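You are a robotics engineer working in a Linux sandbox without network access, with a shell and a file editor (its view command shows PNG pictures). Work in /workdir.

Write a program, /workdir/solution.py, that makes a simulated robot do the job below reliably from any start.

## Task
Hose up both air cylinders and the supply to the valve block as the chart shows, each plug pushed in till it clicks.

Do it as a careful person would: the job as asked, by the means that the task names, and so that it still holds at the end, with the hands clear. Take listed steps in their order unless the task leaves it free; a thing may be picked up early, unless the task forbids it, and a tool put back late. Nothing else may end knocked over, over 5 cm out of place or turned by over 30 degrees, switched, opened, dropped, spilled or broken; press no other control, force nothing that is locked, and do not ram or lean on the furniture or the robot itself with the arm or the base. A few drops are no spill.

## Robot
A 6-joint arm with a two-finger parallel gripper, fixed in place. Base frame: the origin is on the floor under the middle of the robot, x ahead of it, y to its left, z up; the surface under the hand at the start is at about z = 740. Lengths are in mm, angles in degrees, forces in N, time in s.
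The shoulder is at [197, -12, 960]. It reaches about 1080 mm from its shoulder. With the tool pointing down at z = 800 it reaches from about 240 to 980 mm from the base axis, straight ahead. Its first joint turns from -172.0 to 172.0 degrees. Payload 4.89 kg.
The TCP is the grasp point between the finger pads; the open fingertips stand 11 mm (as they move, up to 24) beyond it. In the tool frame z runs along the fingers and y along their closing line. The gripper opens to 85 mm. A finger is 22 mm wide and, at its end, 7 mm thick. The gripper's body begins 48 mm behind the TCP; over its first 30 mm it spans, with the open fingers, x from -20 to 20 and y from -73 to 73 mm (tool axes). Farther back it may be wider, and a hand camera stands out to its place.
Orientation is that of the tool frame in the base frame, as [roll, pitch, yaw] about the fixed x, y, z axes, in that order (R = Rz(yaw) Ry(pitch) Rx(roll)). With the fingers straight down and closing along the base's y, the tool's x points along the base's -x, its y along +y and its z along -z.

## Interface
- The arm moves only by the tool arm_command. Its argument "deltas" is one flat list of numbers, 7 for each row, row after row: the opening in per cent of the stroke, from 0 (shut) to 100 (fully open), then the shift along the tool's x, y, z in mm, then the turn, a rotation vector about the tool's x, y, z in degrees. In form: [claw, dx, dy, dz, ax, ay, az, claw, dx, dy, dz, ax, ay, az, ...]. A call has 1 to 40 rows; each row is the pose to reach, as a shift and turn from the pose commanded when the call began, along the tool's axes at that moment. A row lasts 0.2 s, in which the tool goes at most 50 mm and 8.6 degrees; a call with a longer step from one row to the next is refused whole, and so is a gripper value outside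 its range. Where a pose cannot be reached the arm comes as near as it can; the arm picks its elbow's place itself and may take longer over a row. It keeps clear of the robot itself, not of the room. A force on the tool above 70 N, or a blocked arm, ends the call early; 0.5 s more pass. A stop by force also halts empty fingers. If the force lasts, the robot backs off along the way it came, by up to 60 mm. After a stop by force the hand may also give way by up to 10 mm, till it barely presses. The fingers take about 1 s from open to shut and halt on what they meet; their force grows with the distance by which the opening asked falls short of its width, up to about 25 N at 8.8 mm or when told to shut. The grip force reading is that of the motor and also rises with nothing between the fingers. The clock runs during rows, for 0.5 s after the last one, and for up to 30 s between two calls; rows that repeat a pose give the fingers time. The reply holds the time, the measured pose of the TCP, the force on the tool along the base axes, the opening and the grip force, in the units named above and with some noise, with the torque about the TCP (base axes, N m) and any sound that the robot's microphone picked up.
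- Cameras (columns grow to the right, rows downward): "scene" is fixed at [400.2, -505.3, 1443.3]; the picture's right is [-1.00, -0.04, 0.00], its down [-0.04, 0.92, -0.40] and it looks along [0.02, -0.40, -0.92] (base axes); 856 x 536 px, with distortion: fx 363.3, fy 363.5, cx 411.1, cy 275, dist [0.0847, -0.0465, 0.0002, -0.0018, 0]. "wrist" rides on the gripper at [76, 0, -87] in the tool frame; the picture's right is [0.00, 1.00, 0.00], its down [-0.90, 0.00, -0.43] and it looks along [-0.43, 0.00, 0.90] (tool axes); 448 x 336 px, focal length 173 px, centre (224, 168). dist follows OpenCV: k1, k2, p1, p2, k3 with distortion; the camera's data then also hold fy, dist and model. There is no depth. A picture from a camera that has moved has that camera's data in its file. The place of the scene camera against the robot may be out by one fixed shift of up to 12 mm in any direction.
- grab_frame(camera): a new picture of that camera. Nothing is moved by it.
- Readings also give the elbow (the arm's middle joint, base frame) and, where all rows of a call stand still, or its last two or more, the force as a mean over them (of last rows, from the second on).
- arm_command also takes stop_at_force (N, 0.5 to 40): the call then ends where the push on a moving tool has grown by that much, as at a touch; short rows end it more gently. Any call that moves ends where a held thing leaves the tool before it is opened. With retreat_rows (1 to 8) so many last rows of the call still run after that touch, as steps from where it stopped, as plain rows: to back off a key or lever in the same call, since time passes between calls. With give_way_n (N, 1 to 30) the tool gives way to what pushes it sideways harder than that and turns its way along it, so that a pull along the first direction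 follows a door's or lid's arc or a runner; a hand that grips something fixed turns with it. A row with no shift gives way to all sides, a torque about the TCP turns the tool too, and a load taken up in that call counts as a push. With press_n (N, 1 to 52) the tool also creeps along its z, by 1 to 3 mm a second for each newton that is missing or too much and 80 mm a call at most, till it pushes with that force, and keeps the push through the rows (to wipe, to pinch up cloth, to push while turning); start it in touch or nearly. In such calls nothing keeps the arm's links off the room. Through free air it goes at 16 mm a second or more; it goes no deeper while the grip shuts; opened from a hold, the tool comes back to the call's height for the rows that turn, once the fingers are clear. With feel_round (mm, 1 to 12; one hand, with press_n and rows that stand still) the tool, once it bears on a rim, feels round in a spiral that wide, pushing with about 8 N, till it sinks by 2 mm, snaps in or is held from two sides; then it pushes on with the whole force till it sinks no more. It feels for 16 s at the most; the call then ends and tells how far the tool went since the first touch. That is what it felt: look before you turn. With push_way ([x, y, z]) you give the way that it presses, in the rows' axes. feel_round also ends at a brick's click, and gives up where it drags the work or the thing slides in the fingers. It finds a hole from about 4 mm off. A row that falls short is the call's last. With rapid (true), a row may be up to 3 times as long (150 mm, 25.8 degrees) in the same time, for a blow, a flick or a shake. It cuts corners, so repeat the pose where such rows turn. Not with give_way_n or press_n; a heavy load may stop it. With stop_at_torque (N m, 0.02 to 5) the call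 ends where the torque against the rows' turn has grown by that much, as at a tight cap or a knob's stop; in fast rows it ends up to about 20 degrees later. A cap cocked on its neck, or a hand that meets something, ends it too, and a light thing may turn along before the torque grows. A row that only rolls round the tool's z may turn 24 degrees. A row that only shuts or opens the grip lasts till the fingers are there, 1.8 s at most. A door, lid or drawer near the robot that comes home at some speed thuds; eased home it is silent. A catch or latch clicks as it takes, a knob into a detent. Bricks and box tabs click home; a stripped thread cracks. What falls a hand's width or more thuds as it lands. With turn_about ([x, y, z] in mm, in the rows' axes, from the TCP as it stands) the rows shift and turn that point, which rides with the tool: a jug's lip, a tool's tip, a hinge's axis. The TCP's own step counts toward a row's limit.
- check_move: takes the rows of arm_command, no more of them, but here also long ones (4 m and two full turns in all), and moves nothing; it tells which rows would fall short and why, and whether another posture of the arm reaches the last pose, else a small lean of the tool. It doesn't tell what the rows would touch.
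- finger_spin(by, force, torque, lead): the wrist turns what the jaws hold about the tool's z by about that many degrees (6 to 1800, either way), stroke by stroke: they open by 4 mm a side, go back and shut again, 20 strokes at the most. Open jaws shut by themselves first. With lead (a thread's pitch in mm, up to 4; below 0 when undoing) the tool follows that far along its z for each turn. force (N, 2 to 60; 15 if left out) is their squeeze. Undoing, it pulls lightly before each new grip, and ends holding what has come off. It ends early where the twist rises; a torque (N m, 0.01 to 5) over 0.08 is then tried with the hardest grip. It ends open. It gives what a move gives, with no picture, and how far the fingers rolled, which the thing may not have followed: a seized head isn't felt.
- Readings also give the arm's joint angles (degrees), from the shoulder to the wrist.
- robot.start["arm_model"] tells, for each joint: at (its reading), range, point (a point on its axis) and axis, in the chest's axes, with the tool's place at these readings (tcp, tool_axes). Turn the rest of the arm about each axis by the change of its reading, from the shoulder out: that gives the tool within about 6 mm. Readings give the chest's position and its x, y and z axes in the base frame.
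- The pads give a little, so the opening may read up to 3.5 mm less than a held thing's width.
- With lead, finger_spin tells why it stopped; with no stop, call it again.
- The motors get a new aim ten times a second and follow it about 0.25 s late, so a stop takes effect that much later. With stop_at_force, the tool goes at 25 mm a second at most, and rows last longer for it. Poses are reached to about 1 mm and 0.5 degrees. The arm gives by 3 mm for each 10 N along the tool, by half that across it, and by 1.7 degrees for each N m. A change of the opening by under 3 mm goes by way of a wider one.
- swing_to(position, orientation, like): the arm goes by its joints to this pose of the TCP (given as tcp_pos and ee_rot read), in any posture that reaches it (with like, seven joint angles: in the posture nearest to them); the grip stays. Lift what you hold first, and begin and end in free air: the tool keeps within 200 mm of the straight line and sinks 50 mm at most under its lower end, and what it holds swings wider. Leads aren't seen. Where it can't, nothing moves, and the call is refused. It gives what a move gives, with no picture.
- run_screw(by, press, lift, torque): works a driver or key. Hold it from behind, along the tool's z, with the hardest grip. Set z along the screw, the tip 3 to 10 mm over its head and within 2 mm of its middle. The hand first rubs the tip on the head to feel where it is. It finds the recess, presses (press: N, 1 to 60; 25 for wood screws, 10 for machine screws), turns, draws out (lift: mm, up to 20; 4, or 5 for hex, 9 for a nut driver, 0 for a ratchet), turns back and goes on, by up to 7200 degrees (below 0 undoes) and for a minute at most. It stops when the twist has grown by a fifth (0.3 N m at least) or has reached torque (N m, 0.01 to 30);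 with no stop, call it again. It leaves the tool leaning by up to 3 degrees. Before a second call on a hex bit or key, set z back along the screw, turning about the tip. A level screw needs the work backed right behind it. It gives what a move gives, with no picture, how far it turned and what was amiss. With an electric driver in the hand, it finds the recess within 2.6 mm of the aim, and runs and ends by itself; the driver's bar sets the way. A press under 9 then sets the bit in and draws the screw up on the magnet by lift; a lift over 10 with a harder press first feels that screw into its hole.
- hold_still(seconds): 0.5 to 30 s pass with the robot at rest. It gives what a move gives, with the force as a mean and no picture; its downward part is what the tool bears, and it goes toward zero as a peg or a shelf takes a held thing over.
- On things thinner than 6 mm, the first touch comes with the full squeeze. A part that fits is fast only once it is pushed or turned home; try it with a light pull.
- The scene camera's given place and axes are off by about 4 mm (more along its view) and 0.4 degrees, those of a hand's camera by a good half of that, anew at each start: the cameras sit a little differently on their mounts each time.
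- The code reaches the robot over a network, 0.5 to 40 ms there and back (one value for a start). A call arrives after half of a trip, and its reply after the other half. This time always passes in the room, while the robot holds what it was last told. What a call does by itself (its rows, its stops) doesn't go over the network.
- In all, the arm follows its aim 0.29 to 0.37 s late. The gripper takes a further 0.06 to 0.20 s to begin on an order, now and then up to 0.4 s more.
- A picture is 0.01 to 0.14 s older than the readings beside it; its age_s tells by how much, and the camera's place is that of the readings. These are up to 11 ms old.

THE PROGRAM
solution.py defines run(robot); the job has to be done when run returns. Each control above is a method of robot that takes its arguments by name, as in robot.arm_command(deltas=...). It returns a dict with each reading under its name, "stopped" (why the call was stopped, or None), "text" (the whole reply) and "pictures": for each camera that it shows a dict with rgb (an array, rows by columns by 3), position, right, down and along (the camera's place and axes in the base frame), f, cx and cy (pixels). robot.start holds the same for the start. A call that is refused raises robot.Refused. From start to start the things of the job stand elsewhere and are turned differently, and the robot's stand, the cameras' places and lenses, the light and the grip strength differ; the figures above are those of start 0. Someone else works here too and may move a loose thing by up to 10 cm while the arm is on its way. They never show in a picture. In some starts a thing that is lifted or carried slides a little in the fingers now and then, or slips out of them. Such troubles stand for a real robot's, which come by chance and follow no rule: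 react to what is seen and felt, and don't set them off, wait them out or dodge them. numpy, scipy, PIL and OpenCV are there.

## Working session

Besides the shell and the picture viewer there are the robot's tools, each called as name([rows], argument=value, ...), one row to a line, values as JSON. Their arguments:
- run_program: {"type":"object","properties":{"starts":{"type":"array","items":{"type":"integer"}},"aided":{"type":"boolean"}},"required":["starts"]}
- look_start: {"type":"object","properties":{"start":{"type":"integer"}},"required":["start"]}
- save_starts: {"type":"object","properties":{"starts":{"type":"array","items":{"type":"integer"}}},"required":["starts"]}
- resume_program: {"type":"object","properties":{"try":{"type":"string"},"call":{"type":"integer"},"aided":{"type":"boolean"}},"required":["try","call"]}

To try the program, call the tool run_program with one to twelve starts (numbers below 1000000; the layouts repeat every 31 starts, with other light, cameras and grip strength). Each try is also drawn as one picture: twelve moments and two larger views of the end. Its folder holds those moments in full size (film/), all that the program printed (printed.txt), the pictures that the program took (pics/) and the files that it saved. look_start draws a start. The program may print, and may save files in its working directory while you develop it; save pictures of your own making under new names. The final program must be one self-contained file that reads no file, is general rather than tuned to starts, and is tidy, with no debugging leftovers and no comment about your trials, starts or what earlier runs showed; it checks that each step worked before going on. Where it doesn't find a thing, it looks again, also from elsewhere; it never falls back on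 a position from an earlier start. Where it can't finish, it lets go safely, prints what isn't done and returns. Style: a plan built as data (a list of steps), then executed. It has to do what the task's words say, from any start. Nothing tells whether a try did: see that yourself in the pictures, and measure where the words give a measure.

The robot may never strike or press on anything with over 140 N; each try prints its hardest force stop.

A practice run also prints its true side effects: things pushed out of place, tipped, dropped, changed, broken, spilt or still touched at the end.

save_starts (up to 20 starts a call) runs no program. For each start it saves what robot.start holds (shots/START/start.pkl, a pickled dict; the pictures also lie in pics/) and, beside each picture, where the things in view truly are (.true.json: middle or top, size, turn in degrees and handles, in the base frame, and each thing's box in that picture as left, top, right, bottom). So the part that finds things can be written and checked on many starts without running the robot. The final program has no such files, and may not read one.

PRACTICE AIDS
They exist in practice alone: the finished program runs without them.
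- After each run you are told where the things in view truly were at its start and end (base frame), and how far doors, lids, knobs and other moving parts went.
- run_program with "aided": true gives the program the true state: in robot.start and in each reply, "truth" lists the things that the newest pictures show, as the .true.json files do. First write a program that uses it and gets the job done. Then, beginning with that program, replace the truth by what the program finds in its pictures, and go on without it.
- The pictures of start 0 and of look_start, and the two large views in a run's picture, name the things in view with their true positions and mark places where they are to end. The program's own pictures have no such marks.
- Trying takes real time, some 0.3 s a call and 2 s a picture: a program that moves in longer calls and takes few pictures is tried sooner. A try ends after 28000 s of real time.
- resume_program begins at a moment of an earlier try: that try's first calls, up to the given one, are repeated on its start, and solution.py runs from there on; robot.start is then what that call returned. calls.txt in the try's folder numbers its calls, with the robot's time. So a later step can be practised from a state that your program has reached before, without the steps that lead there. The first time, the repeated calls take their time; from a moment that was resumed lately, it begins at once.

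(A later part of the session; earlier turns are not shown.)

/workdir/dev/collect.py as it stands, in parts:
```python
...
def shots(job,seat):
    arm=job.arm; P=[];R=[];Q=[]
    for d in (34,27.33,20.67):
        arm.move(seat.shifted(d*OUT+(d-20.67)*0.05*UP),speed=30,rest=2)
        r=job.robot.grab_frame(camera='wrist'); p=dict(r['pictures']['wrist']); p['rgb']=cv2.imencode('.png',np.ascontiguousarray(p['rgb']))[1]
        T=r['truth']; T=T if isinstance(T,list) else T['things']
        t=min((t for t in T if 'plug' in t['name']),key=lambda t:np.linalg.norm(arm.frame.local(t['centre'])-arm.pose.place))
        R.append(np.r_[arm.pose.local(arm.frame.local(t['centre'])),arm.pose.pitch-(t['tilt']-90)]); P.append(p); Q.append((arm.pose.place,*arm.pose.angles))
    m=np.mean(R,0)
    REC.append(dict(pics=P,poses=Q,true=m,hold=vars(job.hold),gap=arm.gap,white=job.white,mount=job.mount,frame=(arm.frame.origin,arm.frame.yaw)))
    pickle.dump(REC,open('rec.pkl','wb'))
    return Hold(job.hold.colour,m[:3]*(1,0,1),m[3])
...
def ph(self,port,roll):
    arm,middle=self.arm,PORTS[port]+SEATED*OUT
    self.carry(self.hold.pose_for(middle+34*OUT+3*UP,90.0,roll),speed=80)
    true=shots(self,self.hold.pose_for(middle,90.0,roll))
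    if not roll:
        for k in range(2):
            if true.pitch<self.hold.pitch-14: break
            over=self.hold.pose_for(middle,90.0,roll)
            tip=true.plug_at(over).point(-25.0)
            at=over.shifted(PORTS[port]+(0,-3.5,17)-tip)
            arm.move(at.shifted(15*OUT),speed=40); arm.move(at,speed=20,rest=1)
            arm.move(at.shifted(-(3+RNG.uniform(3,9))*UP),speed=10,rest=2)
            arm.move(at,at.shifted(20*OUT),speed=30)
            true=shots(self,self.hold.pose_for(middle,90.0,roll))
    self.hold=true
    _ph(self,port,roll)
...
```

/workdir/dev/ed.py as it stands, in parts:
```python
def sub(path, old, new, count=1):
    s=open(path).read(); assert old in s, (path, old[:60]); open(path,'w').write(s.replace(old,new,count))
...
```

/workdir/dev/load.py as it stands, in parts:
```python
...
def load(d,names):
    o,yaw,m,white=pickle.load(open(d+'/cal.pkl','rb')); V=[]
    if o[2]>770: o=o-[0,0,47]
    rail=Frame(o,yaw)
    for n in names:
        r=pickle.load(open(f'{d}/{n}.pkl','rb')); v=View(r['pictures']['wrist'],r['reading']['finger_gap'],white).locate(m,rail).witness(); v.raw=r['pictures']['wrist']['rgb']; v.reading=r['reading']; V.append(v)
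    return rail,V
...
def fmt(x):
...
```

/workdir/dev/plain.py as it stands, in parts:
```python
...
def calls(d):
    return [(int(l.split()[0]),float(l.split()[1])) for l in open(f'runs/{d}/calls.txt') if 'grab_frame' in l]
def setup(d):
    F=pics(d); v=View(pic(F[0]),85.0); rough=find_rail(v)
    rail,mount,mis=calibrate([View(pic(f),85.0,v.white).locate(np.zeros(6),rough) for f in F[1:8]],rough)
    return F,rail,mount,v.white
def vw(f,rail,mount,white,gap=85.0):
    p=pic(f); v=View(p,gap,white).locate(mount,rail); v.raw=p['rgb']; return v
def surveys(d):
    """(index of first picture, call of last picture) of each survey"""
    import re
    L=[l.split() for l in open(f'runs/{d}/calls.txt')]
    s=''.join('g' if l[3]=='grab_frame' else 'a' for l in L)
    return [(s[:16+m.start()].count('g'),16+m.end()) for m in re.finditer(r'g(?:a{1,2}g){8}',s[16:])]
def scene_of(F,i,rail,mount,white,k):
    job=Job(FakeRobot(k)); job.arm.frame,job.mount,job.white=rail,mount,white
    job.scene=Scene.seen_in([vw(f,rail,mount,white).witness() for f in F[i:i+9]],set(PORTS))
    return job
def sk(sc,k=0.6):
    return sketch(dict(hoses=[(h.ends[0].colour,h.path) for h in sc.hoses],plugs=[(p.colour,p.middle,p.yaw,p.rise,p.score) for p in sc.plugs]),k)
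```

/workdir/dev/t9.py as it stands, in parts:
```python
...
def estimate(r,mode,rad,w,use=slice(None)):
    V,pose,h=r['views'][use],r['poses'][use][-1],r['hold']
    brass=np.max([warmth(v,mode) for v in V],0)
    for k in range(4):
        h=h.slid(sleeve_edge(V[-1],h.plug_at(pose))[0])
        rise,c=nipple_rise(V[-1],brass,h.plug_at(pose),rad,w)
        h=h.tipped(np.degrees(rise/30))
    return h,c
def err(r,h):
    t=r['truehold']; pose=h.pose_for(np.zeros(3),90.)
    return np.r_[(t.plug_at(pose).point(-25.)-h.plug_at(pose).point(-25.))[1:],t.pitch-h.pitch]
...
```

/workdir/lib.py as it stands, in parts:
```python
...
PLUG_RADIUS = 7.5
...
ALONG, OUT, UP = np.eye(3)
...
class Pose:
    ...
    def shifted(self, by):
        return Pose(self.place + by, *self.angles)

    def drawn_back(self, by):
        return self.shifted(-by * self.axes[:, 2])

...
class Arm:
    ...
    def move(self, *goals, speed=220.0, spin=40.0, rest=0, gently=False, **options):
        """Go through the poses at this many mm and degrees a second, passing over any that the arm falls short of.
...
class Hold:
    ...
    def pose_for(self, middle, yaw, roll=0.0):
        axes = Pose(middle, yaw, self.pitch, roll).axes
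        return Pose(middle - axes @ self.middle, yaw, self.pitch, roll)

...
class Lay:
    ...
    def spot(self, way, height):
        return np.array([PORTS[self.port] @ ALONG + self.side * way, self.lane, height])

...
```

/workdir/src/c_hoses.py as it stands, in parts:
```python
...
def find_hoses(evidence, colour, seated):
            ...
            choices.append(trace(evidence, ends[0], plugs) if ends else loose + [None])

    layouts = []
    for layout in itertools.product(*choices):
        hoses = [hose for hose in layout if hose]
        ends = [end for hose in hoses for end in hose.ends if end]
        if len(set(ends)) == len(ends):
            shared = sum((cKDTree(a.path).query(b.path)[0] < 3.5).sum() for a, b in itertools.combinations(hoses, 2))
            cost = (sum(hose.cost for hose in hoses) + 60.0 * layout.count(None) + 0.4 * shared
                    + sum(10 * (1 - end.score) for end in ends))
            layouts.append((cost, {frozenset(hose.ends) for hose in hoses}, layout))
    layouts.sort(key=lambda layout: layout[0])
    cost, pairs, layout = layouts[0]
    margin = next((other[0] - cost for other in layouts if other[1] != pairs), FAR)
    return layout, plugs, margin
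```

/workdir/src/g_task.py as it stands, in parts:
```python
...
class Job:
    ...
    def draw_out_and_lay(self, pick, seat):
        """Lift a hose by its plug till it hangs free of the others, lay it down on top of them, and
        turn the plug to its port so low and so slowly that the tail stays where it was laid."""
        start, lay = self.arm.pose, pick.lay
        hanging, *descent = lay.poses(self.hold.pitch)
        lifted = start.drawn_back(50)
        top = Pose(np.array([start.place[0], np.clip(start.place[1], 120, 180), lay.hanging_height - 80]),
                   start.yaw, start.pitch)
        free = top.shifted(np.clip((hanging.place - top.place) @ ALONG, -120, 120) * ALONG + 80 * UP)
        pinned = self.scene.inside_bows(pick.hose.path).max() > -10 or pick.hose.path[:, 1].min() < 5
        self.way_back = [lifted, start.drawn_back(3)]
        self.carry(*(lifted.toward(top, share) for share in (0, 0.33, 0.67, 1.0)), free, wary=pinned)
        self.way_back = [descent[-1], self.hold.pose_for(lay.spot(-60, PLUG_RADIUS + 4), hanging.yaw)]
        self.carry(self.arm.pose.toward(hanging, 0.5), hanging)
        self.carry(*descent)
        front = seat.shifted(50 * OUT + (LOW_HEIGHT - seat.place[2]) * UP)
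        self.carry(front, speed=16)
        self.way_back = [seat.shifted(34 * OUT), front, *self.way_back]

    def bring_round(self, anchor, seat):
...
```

```bash
cd /workdir && export PYTHONPATH=$PYTHONPATH:/workdir/dev:/workdir && python3 - <<'E'
from ed import *
sub('src/g_task.py','''        self.way_back = [descent[-1], self.hold.pose_for(lay.spot(-60, PLUG_RADIUS + 4), hanging.yaw)]
''','''        down = self.hold.pose_for(lay.spot(-60, PLUG_RADIUS + 4), hanging.yaw)
        self.way_back = [descent[-1], down]
''')
sub('src/g_task.py','''        self.way_back = [seat.shifted(34 * OUT), front, *self.way_back]
''','''        laid_anew = [*descent[::-1], hanging, *descent]     # brings back a tail that has crept over the table's edge
        self.way_back = [seat.shifted(34 * OUT), front, *laid_anew, down]
''')
sub('src/c_hoses.py','60.0 * layout.count(None)','40.0 * layout.count(None)')
s=open('dev/collect.py').read()
s=s.replace('''    for d in (34,27.33,20.67):
        arm.move(seat.shifted(d*OUT+(d-20.67)*0.05*UP),speed=30,rest=2)''','''    for d in (15,10.3,4.7,0):
        arm.move(seat.shifted((24+d*0.05)*OUT).drawn_back(d),speed=30,rest=2)''')
s=s.replace('''    true=shots(self,self.hold.pose_for(middle,90.0,roll))
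    if not roll:''','''    true=shots(self,self.hold.pose_for(middle,90.0,roll))
    global AIMS
    first=port not in DONE; DONE.add(port)
    AIMS=((0,5,0),(0,5,1),(0,5,-1),(0,-5,0),(0,5,0)) if first else AIMS0
    if first and not roll:''').replace('REC=[];','REC=[]; DONE=set(); AIMS0=AIMS;')
open('dev/collect2.py','w').write(s)
E
grep -n "None" src/c_hoses.py | head; python3 build.py dev/collect2.py
```

```text
17:            dx, dy, dz = (np.float32(span - at) for span, at in zip((x[:, None], y, z), view.place))
25:                share = (open_view * np.minimum(300 / distance, 1.2) ** 3)[..., None]
50:            along, across = np.array(spots, float).T[:, :, None, None]
51:            offsets = (along + slides[:, None]) * back + across * side
52:            return self.at(colour, places[:, None, None] + offsets).mean(1)
76:    port: str = None
170:    """The plug of this colour that stands in a port, as far out as it is seen to be; or None."""
180:        return None
192:    """`path` leads from the first plug to the second, which is None if it wasn't seen."""
225:    history, hoses = [(places, None)], {}
```

run_program(starts=[242,217,226,236], aided=true)

```text
start 242: the program ran to its end; ended at 3524 s after 2117 calls; force stops 1, the hardest at 75 N; side effects: ca blue1 hose a on the floor; ca blue1 hose b on the floor; picture: runs/040_start242/film.png
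truly, at the start (base frame, mm): red air hose middle [411.0, -395.0, 744.0]; red hose plug middle [720.0, -380.0, 747.0], turned -20.0 degrees; red hose plug middle [101.0, -406.0, 747.0], turned -15.0 degrees; yellow air hose middle [662.0, -425.0, 744.0]; yellow hose plug middle [884.0, -366.0, 747.0], turned 17.0 degrees; yellow hose plug middle [439.0, -484.0, 747.0], turned 16.0 degrees; yellow air hose middle [397.0, -355.0, 748.0]; yellow hose plug middle [625.0, -373.0, 748.0], turned -104.0 degrees; yellow hose plug middle [169.0, -372.0, 748.0], turned 102.0 degrees; blue air hose middle [735.0, -481.0, 744.0]; blue hose plug middle [895.0, -482.0, 747.0], turned 23.0 degrees; blue hose plug middle [575.0, -480.0, 747.0], turned -44.0 degrees; blue air hose middle [398.0, -376.0, 747.0]; blue hose plug middle [548.0, -431.0, 748.0], turned 155.0 degrees; blue hose plug middle [242.0, -344.0, 748.0], turned 53.0 degrees
truly, at the end (base frame, mm): red air hose middle [701.0, -383.0, 763.0]; red hose plug middle [860.0, -518.0, 787.0], turned -1.0 degrees; red hose plug middle [500.0, -518.0, 787.0], turned 1.0 degrees; yellow air hose middle [647.0, -407.0, 765.0]; yellow hose plug middle [738.0, -518.0, 787.0], turned -128.0 degrees; yellow hose plug middle [534.0, -518.0, 787.0], turned 176.0 degrees; yellow air hose middle [364.0, -406.0, 767.0]; yellow hose plug middle [466.0, -518.0, 787.0], turned -1.0 degrees; yellow hose plug middle [262.0, -518.0, 787.0], turned 0.0 degrees; blue air hose middle [611.0, -8.0, 5.0]; blue air hose middle [598.0, -430.0, 776.0]; blue hose plug middle [642.0, -518.0, 787.0], turned -180.0 degrees; blue hose plug middle [568.0, -518.0, 787.0], turned 169.0 degrees
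 A1 to cylinder A1: there is no place to take hold of the hose).
Setback with the yellow hose from valve B2 to cylinder B2: the plug did not go in.
Setback with the yellow hose from valve B2 to cylinder B2: the plug did not go in.
Setback with the yellow hose from valve B1 to cylinder B1: it slipped out of the fingers.
Setback with the yellow hose from valve B1 to cylinder B1: the plug did not go in.
Setback with the yellow hose from valve B1 to cylinder B1: the plug did not go in.
Setback with the red hose from valve P to supply P: the plug did not go in.
Setback with the red hose from valve P to supply P: the plug did not go in.
Setback with the blue hose from valve A1 to cylinder A1: no plug of that hose is clearly in sight.
Setback with the blue hose from valve A2 to cylinder A2: no plug of that hose is clearly in sight.
Setback with the blue hose from valve A2 to cylinder A2: no plug of that hose is clearly in sight.
Setback with the blue hose from valve A2 to cylinder A2: no plug of that hose is clearly in sight.
Setback with the blue hose from valve A2 to cylinder A2: there is no place to take hold of the hose.
Setback with the blue hose from valve A2 to cylinder A2: no plug of that hose is clearly in sight.
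Setback with the blue hose from valve A2 to cylinder A2: no plug of that hose is clearly in sight.
Setback with the blue hose from valve A2 to cylinder A2: no plug of that hose is clearly in sight.
Setback with the blue hose from valve A2 to cylinder A2: no plug of that hose is clearly in sight.
Setback with the blue hose from valve A2 to cylinder A2: no plug of that hose is clearly in sight.
Setback with the blue hose from valve A2 to cylinder A2: no plug of that hose is clearly in sight.
Setback with the blue hose from valve A2 to cylinder A2: no plug of that hose is clearly in sight.
Setback with the blue hose from valve A2 to cylinder A2: no plug of that hose is clearly in sight.
Setback with the blue hose from valve A2 to cylinder A2: no plug of that hose is clearly in sight.
Setback with the blue hose from valve A2 to cylinder A2: no plug of that hose is clearly in sight.
Setback with the blue hose from valve A2 to cylinder A2: no plug of that hose is clearly in sight.
Setback with the blue hose from valve A2 to cylinder A2: no plug of that hose is clearly in sight.
Could not make good the blue hoses (the blue hose from valve A2 to cylinder A2: no plug of that hose is clearly in sight).
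Not done: the blue hose from valve A2 to cylinder A2

start 217: the program ran to its end; ended at 3013 s after 1693 calls; force stops 0; side effects: none; picture: runs/040_start217/film.png
truly, at the start (base frame, mm): red air hose middle [568.0, -346.0, 743.0]; red hose plug middle [883.0, -350.0, 747.0], turned 1.0 degrees; red hose plug middle [253.0, -342.0, 747.0], turned 1.0 degrees; yellow air hose middle [605.0, -377.0, 744.0]; yellow hose plug middle [834.0, -387.0, 747.0], turned 0.0 degrees; yellow hose plug middle [375.0, -366.0, 747.0], turned 0.0 degrees; yellow air hose middle [492.0, -470.0, 744.0]; yellow hose plug middle [717.0, -438.0, 747.0], turned 4.0 degrees; yellow hose plug middle [284.0, -559.0, 747.0], turned 43.0 degrees; blue air hose middle [699.0, -534.0, 744.0]; blue hose plug middle [859.0, -518.0, 747.0], turned 5.0 degrees; blue hose plug middle [540.0, -549.0, 747.0], turned 5.0 degrees; blue air hose middle [230.0, -596.0, 798.0]; blue hose plug middle [336.0, -688.0, 760.0], turned -22.0 degrees; blue hose plug middle [117.0, -501.0, 752.0], turned -76.0 degrees
truly, at the end (base frame, mm): red air hose middle [682.0, -429.0, 761.0]; red hose plug middle [500.0, -568.0, 787.0], turned -175.0 degrees; red hose plug middle [860.0, -568.0, 787.0], turned 180.0 degrees; yellow air hose middle [364.0, -455.0, 766.0]; yellow hose plug middle [262.0, -568.0, 787.0], turned -177.0 degrees; yellow hose plug middle [466.0, -568.0, 787.0], turned 113.0 degrees; yellow air hose middle [636.0, -455.0, 766.0]; yellow hose plug middle [738.0, -568.0, 787.0], turned -4.0 degrees; yellow hose plug middle [534.0, -568.0, 787.0], turned 171.0 degrees; blue air hose middle [395.0, -480.0, 779.0]; blue hose plug middle [358.0, -568.0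, 787.0], turned -2.0 degrees; blue hose plug middle [432.0, -568.0, 787.0], turned 45.0 degrees; blue air hose middle [606.0, -480.0, 786.0]; blue hose plug middle [642.0, -568.0, 787.0], turned 0.0 degrees; blue hose plug middle [568.0, -568.0, 787.0], turned -3.0 degrees
Setback with the blue hose from valve A1 to cylinder A1: the plug did not go in.
Setback with the blue hose from valve A1 to cylinder A1: the plug did not go in.
Setback with the blue hose from valve A2 to cylinder A2: the plug did not go in.
Setback with the blue hose from valve A2 to cylinder A2: the plug did not go in.
Setback with the yellow hose from valve B2 to cylinder B2: the plug did not go in.
Setback with the yellow hose from valve B2 to cylinder B2: the plug did not go in.
Setback with the yellow hose from valve B1 to cylinder B1: the plug did not go in.
Setback with the yellow hose from valve B1 to cylinder B1: the plug did not go in.
Setback with the red hose from valve P to supply P: the plug did not go in.
Setback with the red hose from valve P to supply P: the plug did not go in.
All five hoses are plugged in at both ends.

start 226: the program ran to its end; ended at 3507 s after 1992 calls; force stops 0; side effects: none; picture: runs/040_start226/film.png
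truly, at the start (base frame, mm): red air hose middle [545.0, -310.0, 743.0]; red hose plug middle [859.0, -311.0, 747.0], turned 3.0 degrees; red hose plug middle [230.0, -319.0, 747.0], turned 8.0 degrees; yellow air hose middle [547.0, -351.0, 746.0]; yellow hose plug middle [773.0, -393.0, 748.0], turned -102.0 degrees; yellow hose plug middle [319.0, -323.0, 747.0], turned 89.0 degrees; yellow air hose middle [407.0, -339.0, 745.0]; yellow hose plug middle [627.0, -280.0, 748.0], turned -70.0 degrees; yellow hose plug middle [178.0, -356.0, 747.0], turned 92.0 degrees; blue air hose middle [681.0, -433.0, 744.0]; blue hose plug middle [836.0, -393.0, 747.0], turned 22.0 degrees; blue hose plug middle [525.0, -470.0, 747.0], turned 16.0 degrees; blue air hose middle [175.0, -511.0, 744.0]; blue hose plug middle [328.0, -465.0, 747.0], turned 16.0 degrees; blue hose plug middle [21.0, -558.0, 747.0], turned 17.0 degrees
truly, at the end (base frame, mm): red air hose middle [631.0, -379.0, 761.0]; red hose plug middle [450.0, -518.0, 787.0], turned 178.0 degrees; red hose plug middle [810.0, -518.0, 787.0], turned 177.0 degrees; yellow air hose middle [314.0, -406.0, 768.0]; yellow hose plug middle [212.0, -518.0, 787.0], turned -180.0 degrees; yellow hose plug middle [416.0, -518.0, 787.0], turned 180.0 degrees; yellow air hose middle [586.0, -404.0, 767.0]; yellow hose plug middle [688.0, -518.0, 787.0], turned -180.0 degrees; yellow hose plug middle [484.0, -518.0, 787.0], turned -180.0 degrees; blue air hose middle [554.0, -430.0, 784.0]; blue hose plug middle [592.0, -518.0, 787.0], turned 0.0 degrees; blue hose plug middle [518.0, -518.0, 787.0], turned 0.0 degrees; blue air hose middle [347.0, -430.0, 779.0]; blue hose plug middle [308.0, -518.0, 787.0], turned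 -8.0 degrees; blue hose plug middle [382.0, -518.0, 787.0], turned 1.0 degrees
Setback with the blue hose from valve A2 to cylinder A2: the plug did not go in.
Setback with the blue hose from valve A2 to cylinder A2: the plug did not go in.
Setback with the blue hose from valve A1 to cylinder A1: the plug did not go in.
Setback with the blue hose from valve A1 to cylinder A1: the plug did not go in.
Setback with the blue hose from valve A1 to cylinder A1: something is in the fingers' way.
Setback with the yellow hose from valve B2 to cylinder B2: the plug did not go in.
Setback with the yellow hose from valve B2 to cylinder B2: the plug did not go in.
Setback with the yellow hose from valve B1 to cylinder B1: the plug did not go in.
Setback with the yellow hose from valve B1 to cylinder B1: no plug of that hose is clearly in sight.
Setback with the yellow hose from valve B1 to cylinder B1: the plug did not go in.
Setback with the red hose from valve P to supply P: the plug did not go in.
Setback with the red hose from valve P to supply P: it slipped out of the fingers.
Setback with the red hose from valve P to supply P: the plug did not go in.
Setback with the red hose from valve P to supply P: something is in the fingers' way.
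Setback with the red hose from valve P to supply P: it slipped out of the fingers.
All five hoses are plugged in at both ends.

start 236: the program ran to its end; ended at 3310 s after 1733 calls; force stops 0; side effects: none; picture: runs/040_start236/film.png
truly, at the start (base frame, mm): red air hose middle [680.0, -422.0, 743.0]; red hose plug middle [990.0, -371.0, 747.0], turned 7.0 degrees; red hose plug middle [374.0, -491.0, 747.0], turned 27.0 degrees; yellow air hose middle [663.0, -375.0, 744.0]; yellow hose plug middle [892.0, -356.0, 747.0], turned 3.0 degrees; yellow hose plug middle [438.0, -419.0, 747.0], turned 16.0 degrees; yellow air hose middle [444.0, -366.0, 746.0]; yellow hose plug middle [668.0, -409.0, 748.0], turned 163.0 degrees; yellow hose plug middle [217.0, -375.0, 747.0], turned 18.0 degrees; blue air hose middle [711.0, -447.0, 747.0]; blue hose plug middle [862.0, -501.0, 747.0], turned -27.0 degrees; blue hose plug middle [556.0, -410.0, 748.0], turned 171.0 degrees; blue air hose middle [432.0, -440.0, 747.0]; blue hose plug middle [586.0, -484.0, 748.0], turned 160.0 degrees; blue hose plug middle [275.0, -414.0, 747.0], turned -2.0 degrees
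truly, at the end (base frame, mm): red air hose middle [728.0, -378.0, 760.0]; red hose plug middle [550.0, -518.0, 787.0], turned 19.0 degrees; red hose plug middle [910.0, -518.0, 787.0], turned 179.0 degrees; yellow air hose middle [686.0, -405.0, 767.0]; yellow hose plug middle [788.0, -518.0, 787.0], turned -145.0 degrees; yellow hose plug middle [584.0, -518.0, 787.0], turned 179.0 degrees; yellow air hose middle [414.0, -405.0, 767.0]; yellow hose plug middle [516.0, -518.0, 787.0], turned 177.0 degrees; yellow hose plug middle [312.0, -518.0, 787.0], turned 117.0 degrees; blue air hose middle [448.0, -430.0, 781.0]; blue hose plug middle [482.0, -518.0, 787.0], turned 180.0 degrees; blue hose plug middle [408.0, -518.0, 787.0], turned -180.0 degrees; blue air hose middle [657.0, -430.0, 781.0]; blue hose plug middle [692.0, -518.0, 787.0], turned 179.0 degrees; blue hose plug middle [618.0, -518.0, 787.0], turned -113.0 degrees
Setback with the blue hose from valve A1 to cylinder A1: the plug did not go in.
Setback with the blue hose from valve A1 to cylinder A1: the plug did not go in.
Setback with the blue hose from valve A2 to cylinder A2: something is in the fingers' way.
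Setback with the blue hose from valve A2 to cylinder A2: the plug did not go in.
Setback with the blue hose from valve A2 to cylinder A2: the plug did not go in.
Setback with the yellow hose from valve B1 to cylinder B1: the plug did not go in.
Setback with the yellow hose from valve B1 to cylinder B1: the plug did not go in.
Setback with the yellow hose from valve B2 to cylinder B2: the plug did not go in.
Setback with the yellow hose from valve B2 to cylinder B2: the plug did not go in.
Setback with the red hose from valve P to supply P: the plug did not go in.
Setback with the red hose from valve P to supply P: no plug of that hose is clearly in sight.
Setback with the red hose from valve P to supply P: the plug did not go in.
All five hoses are plugged in at both ends.
```

```bash
cd /workdir && head -30 runs/040_start242/printed.txt && ls runs/040_start242 runs/040_start242/film && head -5 runs/040_start242/calls.txt && grep -n -i "stop" runs/040_start242/calls.txt | head
```

```text
Setback with the blue hose from valve A1 to cylinder A1: the plug did not go in.
Setback with the blue hose from valve A1 to cylinder A1: the plug did not go in.
Setback with the blue hose from valve A1 to cylinder A1: the hose is caught.
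Setback with the blue hose from valve A1 to cylinder A1: it slipped out of the fingers.
Setback with the blue hose from valve A1 to cylinder A1: no plug of that hose is clearly in sight.
Setback with the blue hose from valve A1 to cylinder A1: there is no place to take hold of the hose.
Setback with the blue hose from valve A1 to cylinder A1: there is no place to take hold of the hose.
Setback with the blue hose from valve A1 to cylinder A1: there is no place to take hold of the hose.
Setback with the blue hose from valve A1 to cylinder A1: there is no place to take hold of the hose.
Setback with the blue hose from valve A1 to cylinder A1: there is no place to take hold of the hose.
Setback with the blue hose from valve A1 to cylinder A1: there is no place to take hold of the hose.
Setback with the blue hose from valve A1 to cylinder A1: there is no place to take hold of the hose.
Setback with the blue hose from valve A1 to cylinder A1: there is no place to take hold of the hose.
Setback with the blue hose from valve A1 to cylinder A1: there is no place to take hold of the hose.
Setback with the blue hose from valve A1 to cylinder A1: there is no place to take hold of the hose.
Setback with the blue hose from valve A1 to cylinder A1: there is no place to take hold of the hose.
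Could not fit the blue hoses (the blue hose from valve A1 to cylinder A1: there is no place to take hold of the hose).
Setback with the yellow hose from valve B2 to cylinder B2: the plug did not go in.
Setback with the yellow hose from valve B2 to cylinder B2: the plug did not go in.
Setback with the yellow hose from valve B1 to cylinder B1: it slipped out of the fingers.
Setback with the yellow hose from valve B1 to cylinder B1: the plug did not go in.
Setback with the yellow hose from valve B1 to cylinder B1: the plug did not go in.
Setback with the red hose from valve P to supply P: the plug did not go in.
Setback with the red hose from valve P to supply P: the plug did not go in.
Setback with the blue hose from valve A1 to cylinder A1: no plug of that hose is clearly in sight.
Setback with the blue hose from valve A2 to cylinder A2: no plug of that hose is clearly in sight.
Setback with the blue hose from valve A2 to cylinder A2: no plug of that hose is clearly in sight.
Setback with the blue hose from valve A2 to cylinder A2: no plug of that hose is clearly in sight.
Setback with the blue hose from valve A2 to cylinder A2: there is no place to take hold of the hose.
Setback with the blue hose from valve A2 to cylinder A2: no plug of that hose is clearly in sight.
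runs/040_start242:
calls.txt
film
film.png
pics
printed.txt
rec.pkl
solution.py

runs/040_start242/film:
00_0s.png
01_95s.png
02_150s.png
03_328s.png
04_525s.png
05_919s.png
06_1137s.png
07_1558s.png
08_1922s.png
09_2628s.png
10_3075s.png
11_3524s.png
1 3.4 s arm_command
2 3.4 s grab_frame
3 6.2 s arm_command
4 6.2 s grab_frame
5 9.0 s arm_command
```

View /workdir/runs/040_start242/film.png

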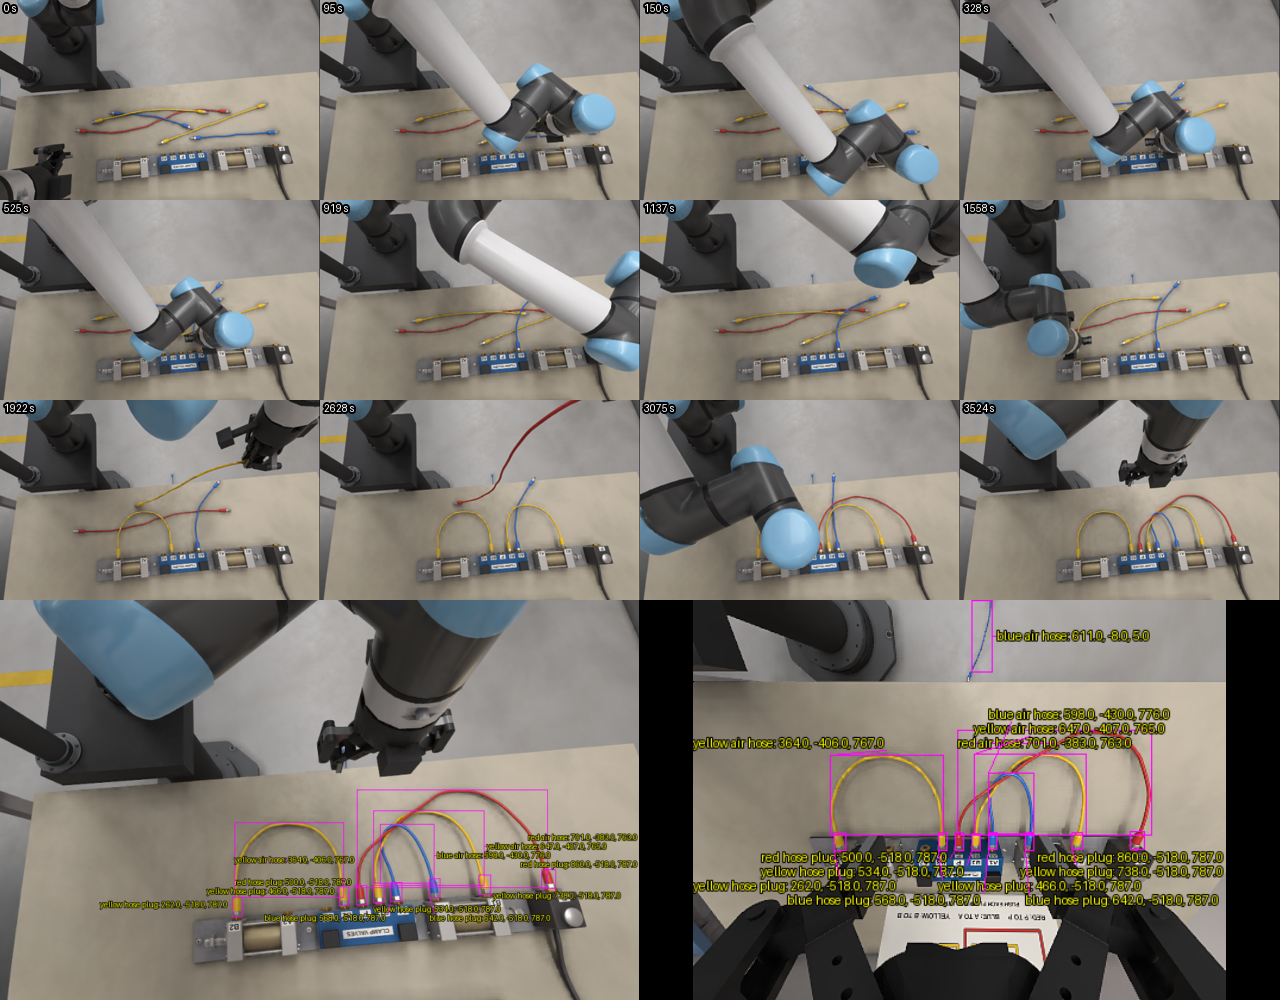

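```bash
cd /workdir && export PYTHONPATH=$PYTHONPATH:/workdir/dev:/workdir && cat > dev/t10.py <<'E'
from plain import *
d='040_start242'
F,rail,mount,white=setup(d); S=surveys(d); C=calls(d)
print([(i,c,C[i][1]) for i,c in S[:9]])
tiles=[]
for n,(i,c) in enumerate(S[:8]):
    job=scene_of(F,i,rail,mount,white,25); sc=job.scene
    im=sk(sc); cv2.putText(im,f'{n} t{C[i][1]:.0f}',(4,16),0,0.6,(255,255,255),1); tiles.append(im)
    print(n,{k:round(float(v),1) for k,v in sc.margins.items()},[(fmt(h.ends[0]),fmt(h.ends[1]),round(float(h.cost),1)) for h in sc.hoses if h.ends[0].colour=='blue'])
cv2.imwrite('v/a.png',np.vstack([np.hstack(tiles[k:k+2]) for k in range(0,8,2)]))
E
ls shots | tr '\n' ' '; python3 dev/t10.py
```

```text
0 1 10 11 12 13 14 15 16 17 18 19 2 20 21 22 23 24 25 26 27 28 29 3 30 31 32 4 5 6 7 8 9 [(8, 34, 24.0), (38, 142, 230.6), (68, 251, 438.4), (85, 299, 535.8), (97, 331, 582.8), (106, 360, 631.0), (123, 420, 737.0), (132, 438, 762.1), (141, 456, 788.0)]
0 {'blue': 10.8, 'yellow': 11.1, 'red': 11.0} [('Plug(blue [395.3  45.4   7.7] y180 r1.7 s0.97)', 'Plug(blue [75.2 47.   7.2] y1 r2.6 s0.97)', 1.2), ('Plug(blue [-257.7  182.8    7.5] y353 r3.5 s0.97)', 'Plug(blue [48.3 96.4  7.9] y155 r3.7 s0.98)', 4.7)]
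1 {'blue': 10.7, 'yellow': 10.8, 'red': 11.0} [('Plug(blue [-116.8  208.3    7.6] y1 r1.3 s0.97)', 'Plug(blue [203.7 207.8   7.5] y179 r0.5 s0.98)', 0.8), ('Plug(blue [395.2  45.3   8. ] y179 r2.0 s0.97)', 'Plug(blue [75.  46.8  7.5] y1 r1.7 s0.97)', 1.3)]
2 {'blue': 9.3, 'yellow': 11.2, 'red': 11.0} [('Plug(blue [-117.   208.4    7.7] y0 r1.3 s0.97)', 'Plug(blue [203.4 207.1   7.6] y179 r1.3 s0.98)', 0.9), ('Plug(blue [ 10.3 216.5   8.4] y-2 r1.0 s0.79)', 'Plug(blue [328.3 229.6   7.5] y182 r1.0 s0.98)', 0.9)]
3 {'blue': 11.3, 'yellow': 10.9, 'red': 11.0} [('Plug(blue [203.1 202.    7.7] y188 r0.4 s0.97)', 'Plug(blue [-115.5  208.2    7.7] y351 r1.8 s0.97)', 0.8), ('Plug(blue [57.9 46.   8.5] y75 r2.4 s0.92)', 'Plug(blue [137.3 300.6 -55. ] y0 r0.0 s0.00)', 14.4)]
4 {'blue': 11.3, 'yellow': 10.6, 'red': 10.8} [('Plug(blue [79.8 41.9  8.4] y80 r2.3 s0.98)', 'Plug(blue [137.3 302.3 -55. ] y0 r0.0 s0.00)', 13.5), ('Plug(blue [203.  201.8   7.6] y188 r1.0 s0.98)', 'Plug(blue [-115.4  208.3    7.7] y351 r0.8 s0.97)', 0.9)]
5 {'blue': 11.1, 'yellow': 11.0, 'red': 10.9} [('Plug(blue [21.3 84.4  7.7] y56 r1.4 s0.98)', 'Plug(blue [137.6 301.4 -75. ] y0 r0.0 s0.00)', 17.1), ('Plug(blue [203.3 202.    7.6] y188 r0.6 s0.97)', 'Plug(blue [-115.3  208.3    7.4] y351 r2.6 s0.98)', 0.9)]
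6 {'blue': 6.1, 'yellow': 9.6, 'red': 10.8} [('Plug(blue [68.   9.1 47. ] y90 r0.0 s1.00)', 'Plug(blue [267.3 212.6   3.2] y-162 r0.0 s0.00)', 13.7), ('Plug(blue [269.6 213.5   8.3] y197 r0.3 s0.97)', 'Plug(blue [65.9 12.1 47.9] y87 r0.0 s0.00)', 14.5)]
7 {'blue': 9.1, 'yellow': 9.6, 'red': 11.0} [('Plug(blue [68.   8.6 47. ] y90 r0.0 s1.00)', 'Plug(blue [266.  213.6   3.2] y-158 r0.0 s0.00)', 13.7), ('Plug(blue [269.8 213.7   8.3] y198 r-1.1 s0.97)', 'Plug(blue [65.8 12.1 52.6] y86 r0.0 s0.00)', 14.0)]
```

View /workdir/v/a.png

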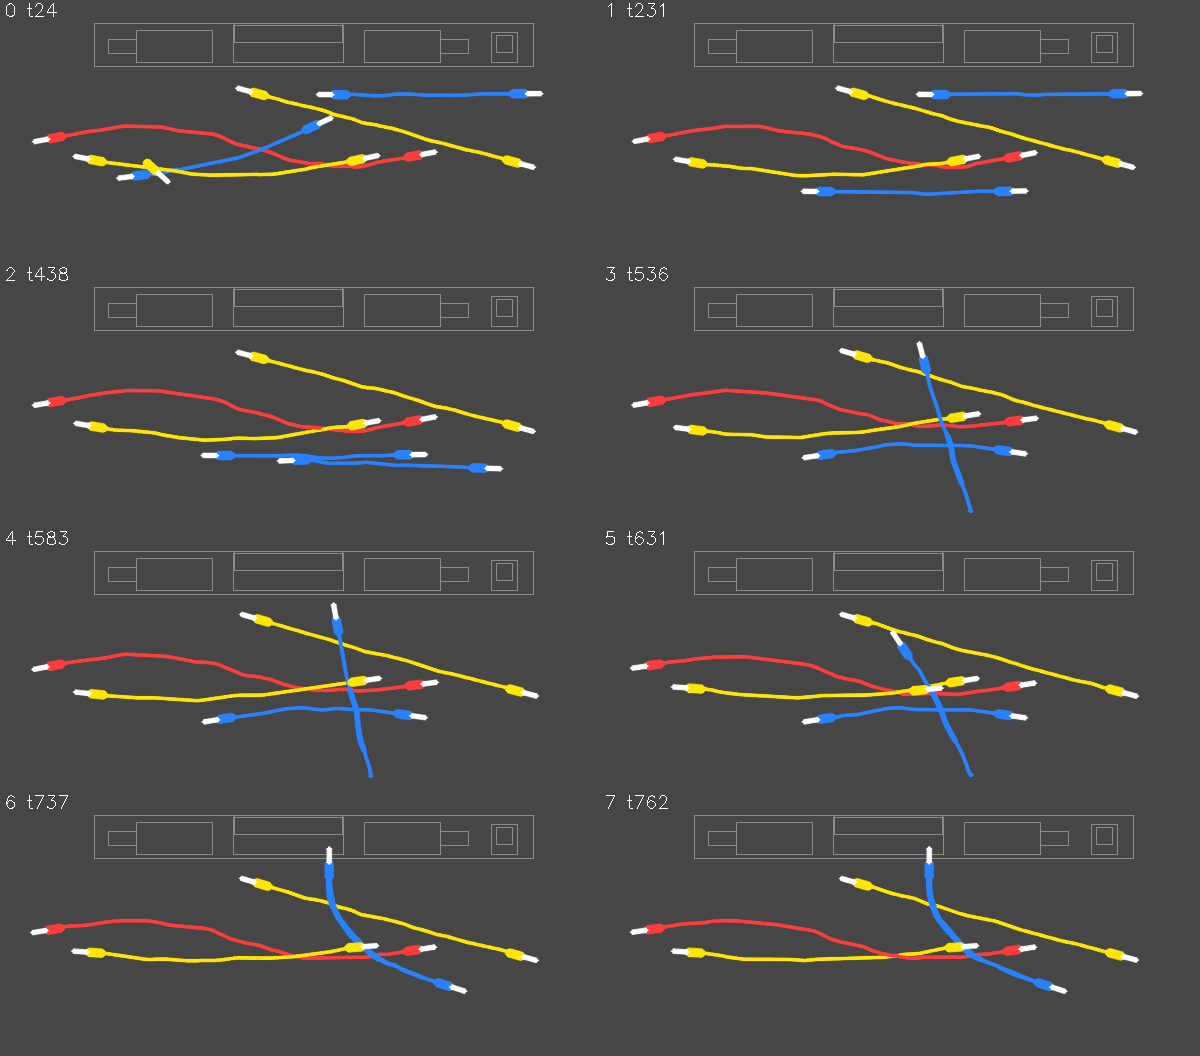

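```bash
cd /workdir && export PYTHONPATH=$PYTHONPATH:/workdir/dev:/workdir && python3 - <<'E'
from plain import *
d='040_start242'
F,rail,mount,white=setup(d); C=calls(d)
T=[]
for k in (79,80,81,84,110,112,115,116,117,118,119,122):
    im=cv2.imread(F[k]+'.png'); v=vw(F[k],rail,mount,white); cv2.putText(im,f'{k} call {C[k][0]} t{C[k][1]:.0f}',(4,16),0,0.55,(255,255,255),1); T.append(im)
    print(k,C[k],v.place)
cv2.imwrite('v/a.png',np.vstack([np.hstack(T[k:k+4]) for k in range(0,12,4)]))
E
sed -n '250,283p;360,404p' runs/040_start242/calls.txt | awk '{printf "%s:%s%s ",$1,$2,($4=="grab_frame"?"g":"")}'; python3 -c "
import pickle
for r in pickle.load(open('runs/040_start242/rec.pkl','rb'))[:9]: print(r['true'].round(1),r['hold'],r['poses'][0][0].round(1))"
```

```text
79 (257, 471.5) [238.6 225.5 176.1]
80 (268, 515.9) [ 69.6 149.4 176.2]
81 (271, 522.6) [ 68.4 122.  165.9]
84 (277, 526.3) [ 68.3 119.3 151.8]
110 (352, 639.0) [-320.4  231.9  301.5]
112 (356, 643.1) [-100.5  109.7  296.1]
115 (362, 662.5) [-51.1 118.4 221.1]
116 (364, 664.4) [-29.  266.  215.6]
117 (366, 665.9) [-26.9 194.9 177.6]
118 (377, 702.2) [ 69.  149.1 176.4]
119 (380, 707.2) [ 68.5 123.2 166.8]
122 (386, 711.1) [ 68.8 122.9 150.5]
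250:455.2 251:455.2g 252:468.1 253:468.1g 254:470.1 255:470.1g 256:471.5 257:471.5g 258:472.9 259:473.7 260:475.3 261:476.1 262:477.5 263:483.3 264:491.7 265:498.7 266:507.3 267:515.9 268:515.9g 269:520.2 270:522.6 271:522.6g 272:523.8 273:523.8g 274:525.1 275:525.1g 276:526.3 277:526.3g 278:529.8 279:530.6 280:531.6 281:533.0 282:535.8 283:535.8g 360:647.5g 361:662.5 362:662.5g 363:664.4 364:664.4g 365:665.9 366:665.9g 367:667.3 368:668.1 369:669.7 370:670.6 371:672.0 372:678.2 373:682.0 374:689.0 375:695.6 376:702.2 377:702.2g 378:705.6 379:707.2 380:707.2g 381:708.4 382:708.4g 383:709.9 384:709.9g 385:711.1 386:711.1g 387:714.5 388:715.7 389:716.5 390:717.3 391:719.7 392:721.1 393:722.5 394:724.1 395:725.3 396:726.5 397:727.6 398:729.2 399:730.8 400:731.8 401:733.5 402:734.6 403:737.0 404:737.0g [-13.8   0.2  17.1   2.9] {'colour': 'blue', 'middle': array([-14.27421733,  -0.        ,  17.54380285]), 'pitch': np.float64(-0.09981904089443804)} [142.1  51.1  79.5]
[-13.4   0.3  14.5  -5.1] {'colour': 'blue', 'middle': array([-14.27421733,  -0.        ,  17.54380285]), 'pitch': np.float64(-0.09981904089443804)} [141.9  50.   80.6]
[-13.5   0.2  12.3 -13.7] {'colour': 'blue', 'middle': array([-14.27421733,  -0.        ,  17.54380285]), 'pitch': np.float64(-0.09981904089443804)} [141.1  50.7  80.1]
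[-11.6  -0.4  18.   -0.2] {'colour': 'blue', 'middle': array([-11.67383994,   0.        ,  18.50496571]), 'pitch': np.float64(0.004034796290308424)} [67.6 46.4 80.5]
[-11.3  -0.4  16.2  -7. ] {'colour': 'blue', 'middle': array([-11.67383994,   0.        ,  18.50496571]), 'pitch': np.float64(0.004034796290308424)} [68.4 47.3 80.5]
[-11.    0.1  15.5 -10.7] {'colour': 'blue', 'middle': array([-11.67383994,   0.        ,  18.50496571]), 'pitch': np.float64(0.004034796290308424)} [68.  47.4 80. ]
[-12.9   0.2  12.6 -55.8] {'colour': 'blue', 'middle': array([-8.95981793,  0.        , 17.30112832]), 'pitch': np.float64(0.20000000000000026)} [68.1 45.2 79.1]
[-11.1   0.1  16.   -3.3] {'colour': 'blue', 'middle': array([-11.62751732,   0.        ,  16.70938616]), 'pitch': np.float64(-0.29967737894762686)} [68.1 47.4 79.4]
[-12.6  -0.1  16.8   0.1] {'colour': 'yellow', 'middle': array([-12.8389078 ,  -0.        ,  17.09267704]), 'pitch': np.float64(0.09997619218221634)} [-237.8   48.8   78.6]
```

View /workdir/v/a.png

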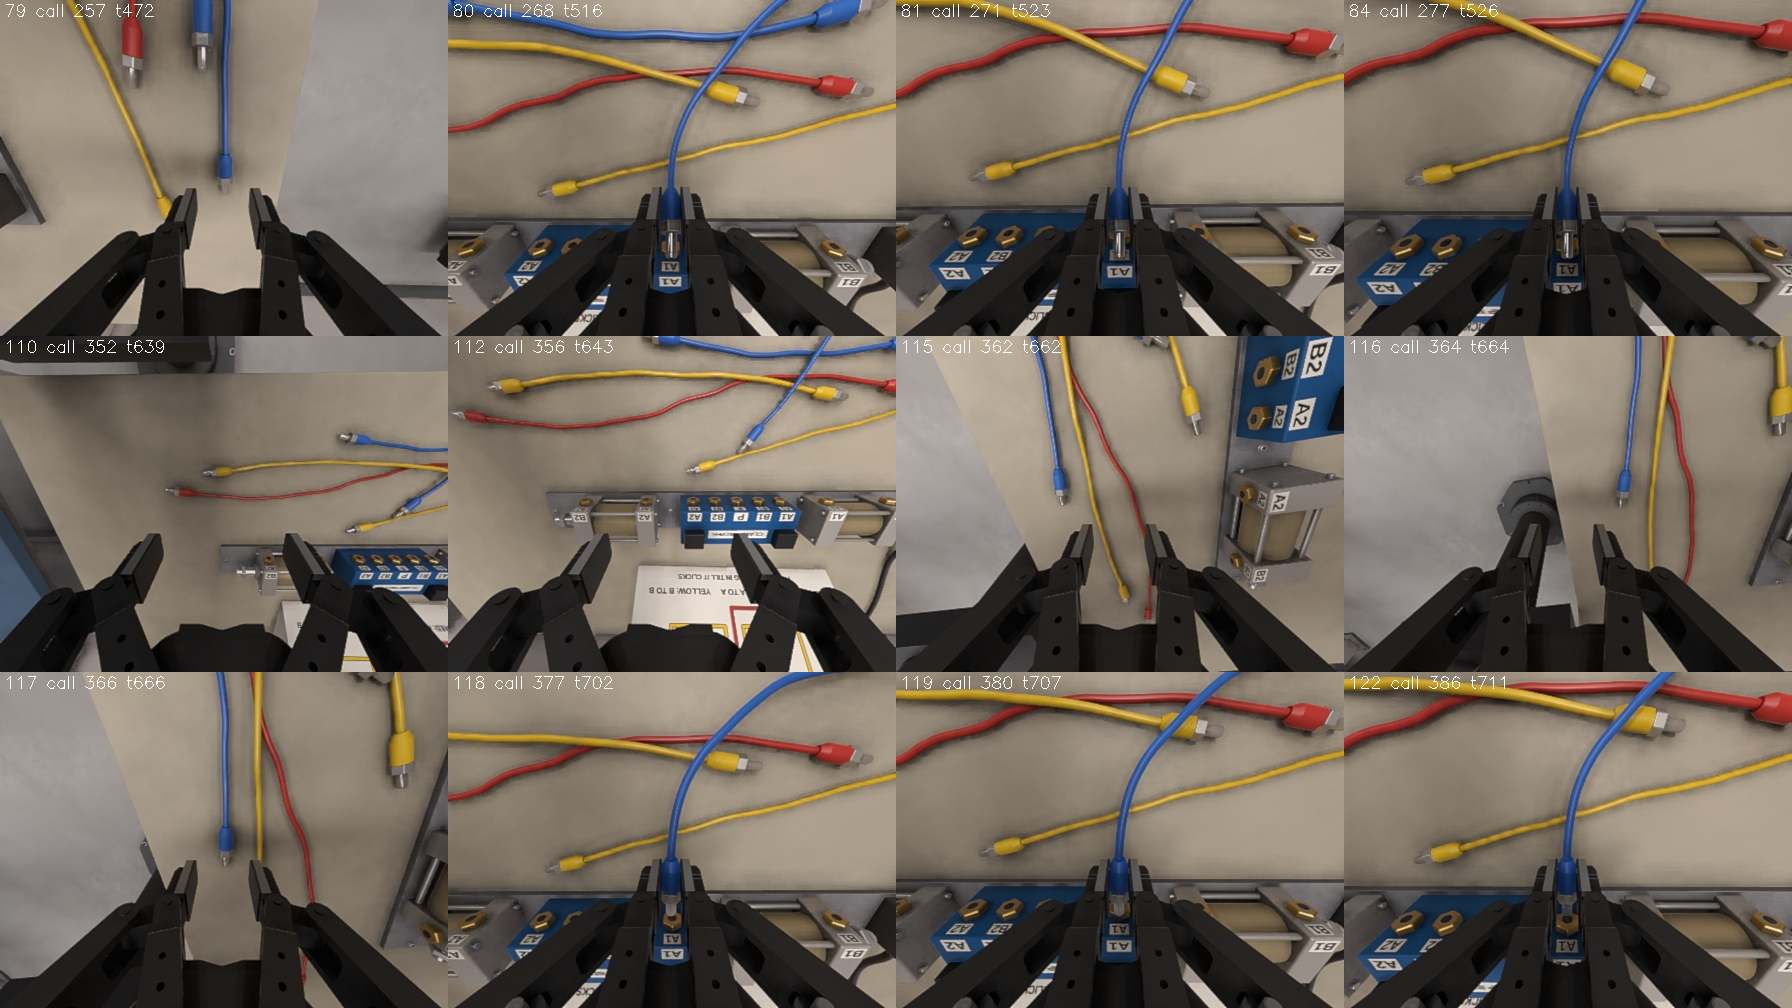

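```bash
cd /workdir && export PYTHONPATH=$PYTHONPATH:/workdir/dev:/workdir && nproc && cat > dev/t11.py <<'E'
import sys; sys.argv=['','runs/040_*/rec.pkl']
from t9 import *
ok=np.array([r['hold'].pitch<25 and r['hold'].pitch-r['truehold'].pitch<35 for r in R]); print(len(R),ok.sum())
for use in (slice(None),slice(0,None,3),slice(0,3),slice(1,None)):
  for mode in ('half','norm','clip'):
    for w in (8,14):
        E=np.array([err(r,estimate(r,mode,3.5,w,use)[0]) for r in R])[ok]
        m=np.median(E,0); print(use,mode,w,'median',m,'p50,80,95 z',np.percentile(np.abs(E[:,1]-m[1]),(50,80,95)),'ang',np.percentile(np.abs(E[:,2]-m[2]),(50,80,95)))
E
python3 dev/t11.py
```

```text
2
145 143
slice(None, None, None) half 8 median [-0.5 -0.2  0.5] p50,80,95 z [0.5 1.  1.6] ang [0.6 1.1 1.7]
slice(None, None, None) half 14 median [-0.5 -0.   0.3] p50,80,95 z [0.5 0.8 1.6] ang [0.5 1.2 1.8]
slice(None, None, None) norm 8 median [-0.5 -0.3  0.5] p50,80,95 z [0.5 0.9 1.6] ang [0.6 1.  1.9]
slice(None, None, None) norm 14 median [-0.5 -0.   0.3] p50,80,95 z [0.5 0.9 1.4] ang [0.5 1.1 1.7]
slice(None, None, None) clip 8 median [-0.5 -0.   0.2] p50,80,95 z [0.5 0.8 1.3] ang [0.6 1.1 1.9]
slice(None, None, None) clip 14 median [-0.4  0.2 -0. ] p50,80,95 z [0.5 0.9 1.5] ang [0.6 1.2 2.4]
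slice(0, None, 3) half 8 median [ 0.1 -0.8  1.8] p50,80,95 z [ 1.2  9.5 13.3] ang [ 2.2 14.5 19.6]
slice(0, None, 3) half 14 median [ 0.2 -1.2  3.2] p50,80,95 z [ 2.1  9.  12.6] ang [ 4.3 12.8 17.8]
slice(0, None, 3) norm 8 median [-0.2 -0.6  1.1] p50,80,95 z [ 0.8  3.  13.6] ang [ 1.   5.3 20.2]
slice(0, None, 3) norm 14 median [-0.  -0.6  1.4] p50,80,95 z [ 1.   8.1 12.8] ang [ 2.1 13.  19.5]
slice(0, None, 3) clip 8 median [-0.3 -0.8  1.4] p50,80,95 z [ 0.8  3.7 10.4] ang [ 1.4  6.7 15.7]
slice(0, None, 3) clip 14 median [-0.1 -0.6  1. ] p50,80,95 z [ 0.9  5.2 10.4] ang [ 1.5  8.8 15.5]
slice(0, 3, None) half 8 median [-0.5 -0.   0.3] p50,80,95 z [0.4 0.8 1.4] ang [0.5 1.  1.5]
slice(0, 3, None) half 14 median [-0.5  0.   0.2] p50,80,95 z [0.4 0.8 1.4] ang [0.5 1.  1.4]
slice(0, 3, None) norm 8 median [-0.5 -0.1  0.4] p50,80,95 z [0.5 0.8 1.3] ang [0.5 0.9 1.5]
slice(0, 3, None) norm 14 median [-0.5 -0.   0.2] p50,80,95 z [0.4 0.8 1.3] ang [0.5 1.  1.4]
slice(0, 3, None) clip 8 median [-0.5  0.1  0.1] p50,80,95 z [0.4 0.7 1.4] ang [0.5 1.2 2. ]
slice(0, 3, None) clip 14 median [-0.5  0.1  0. ] p50,80,95 z [0.4 0.7 1.4] ang [0.5 1.1 2. ]
slice(1, None, None) half 8 median [-0.5 -0.3  0.6] p50,80,95 z [0.6 1.1 1.9] ang [0.7 1.2 2.1]
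slice(1, None, None) half 14 median [-0.5 -0.   0.3] p50,80,95 z [0.5 0.9 1.8] ang [0.5 1.2 2. ]
slice(1, None, None) norm 8 median [-0.5 -0.3  0.6] p50,80,95 z [0.6 1.  2. ] ang [0.6 1.2 1.9]
slice(1, None, None) norm 14 median [-0.5 -0.1  0.3] p50,80,95 z [0.5 0.9 1.6] ang [0.5 1.2 2. ]
slice(1, None, None) clip 8 median [-0.5 -0.1  0.4] p50,80,95 z [0.5 0.9 1.5] ang [0.6 1.1 1.9]
slice(1, None, None) clip 14 median [-0.5  0.1  0.2] p50,80,95 z [0.5 0.9 1.5] ang [0.6 1.2 2.1]
```

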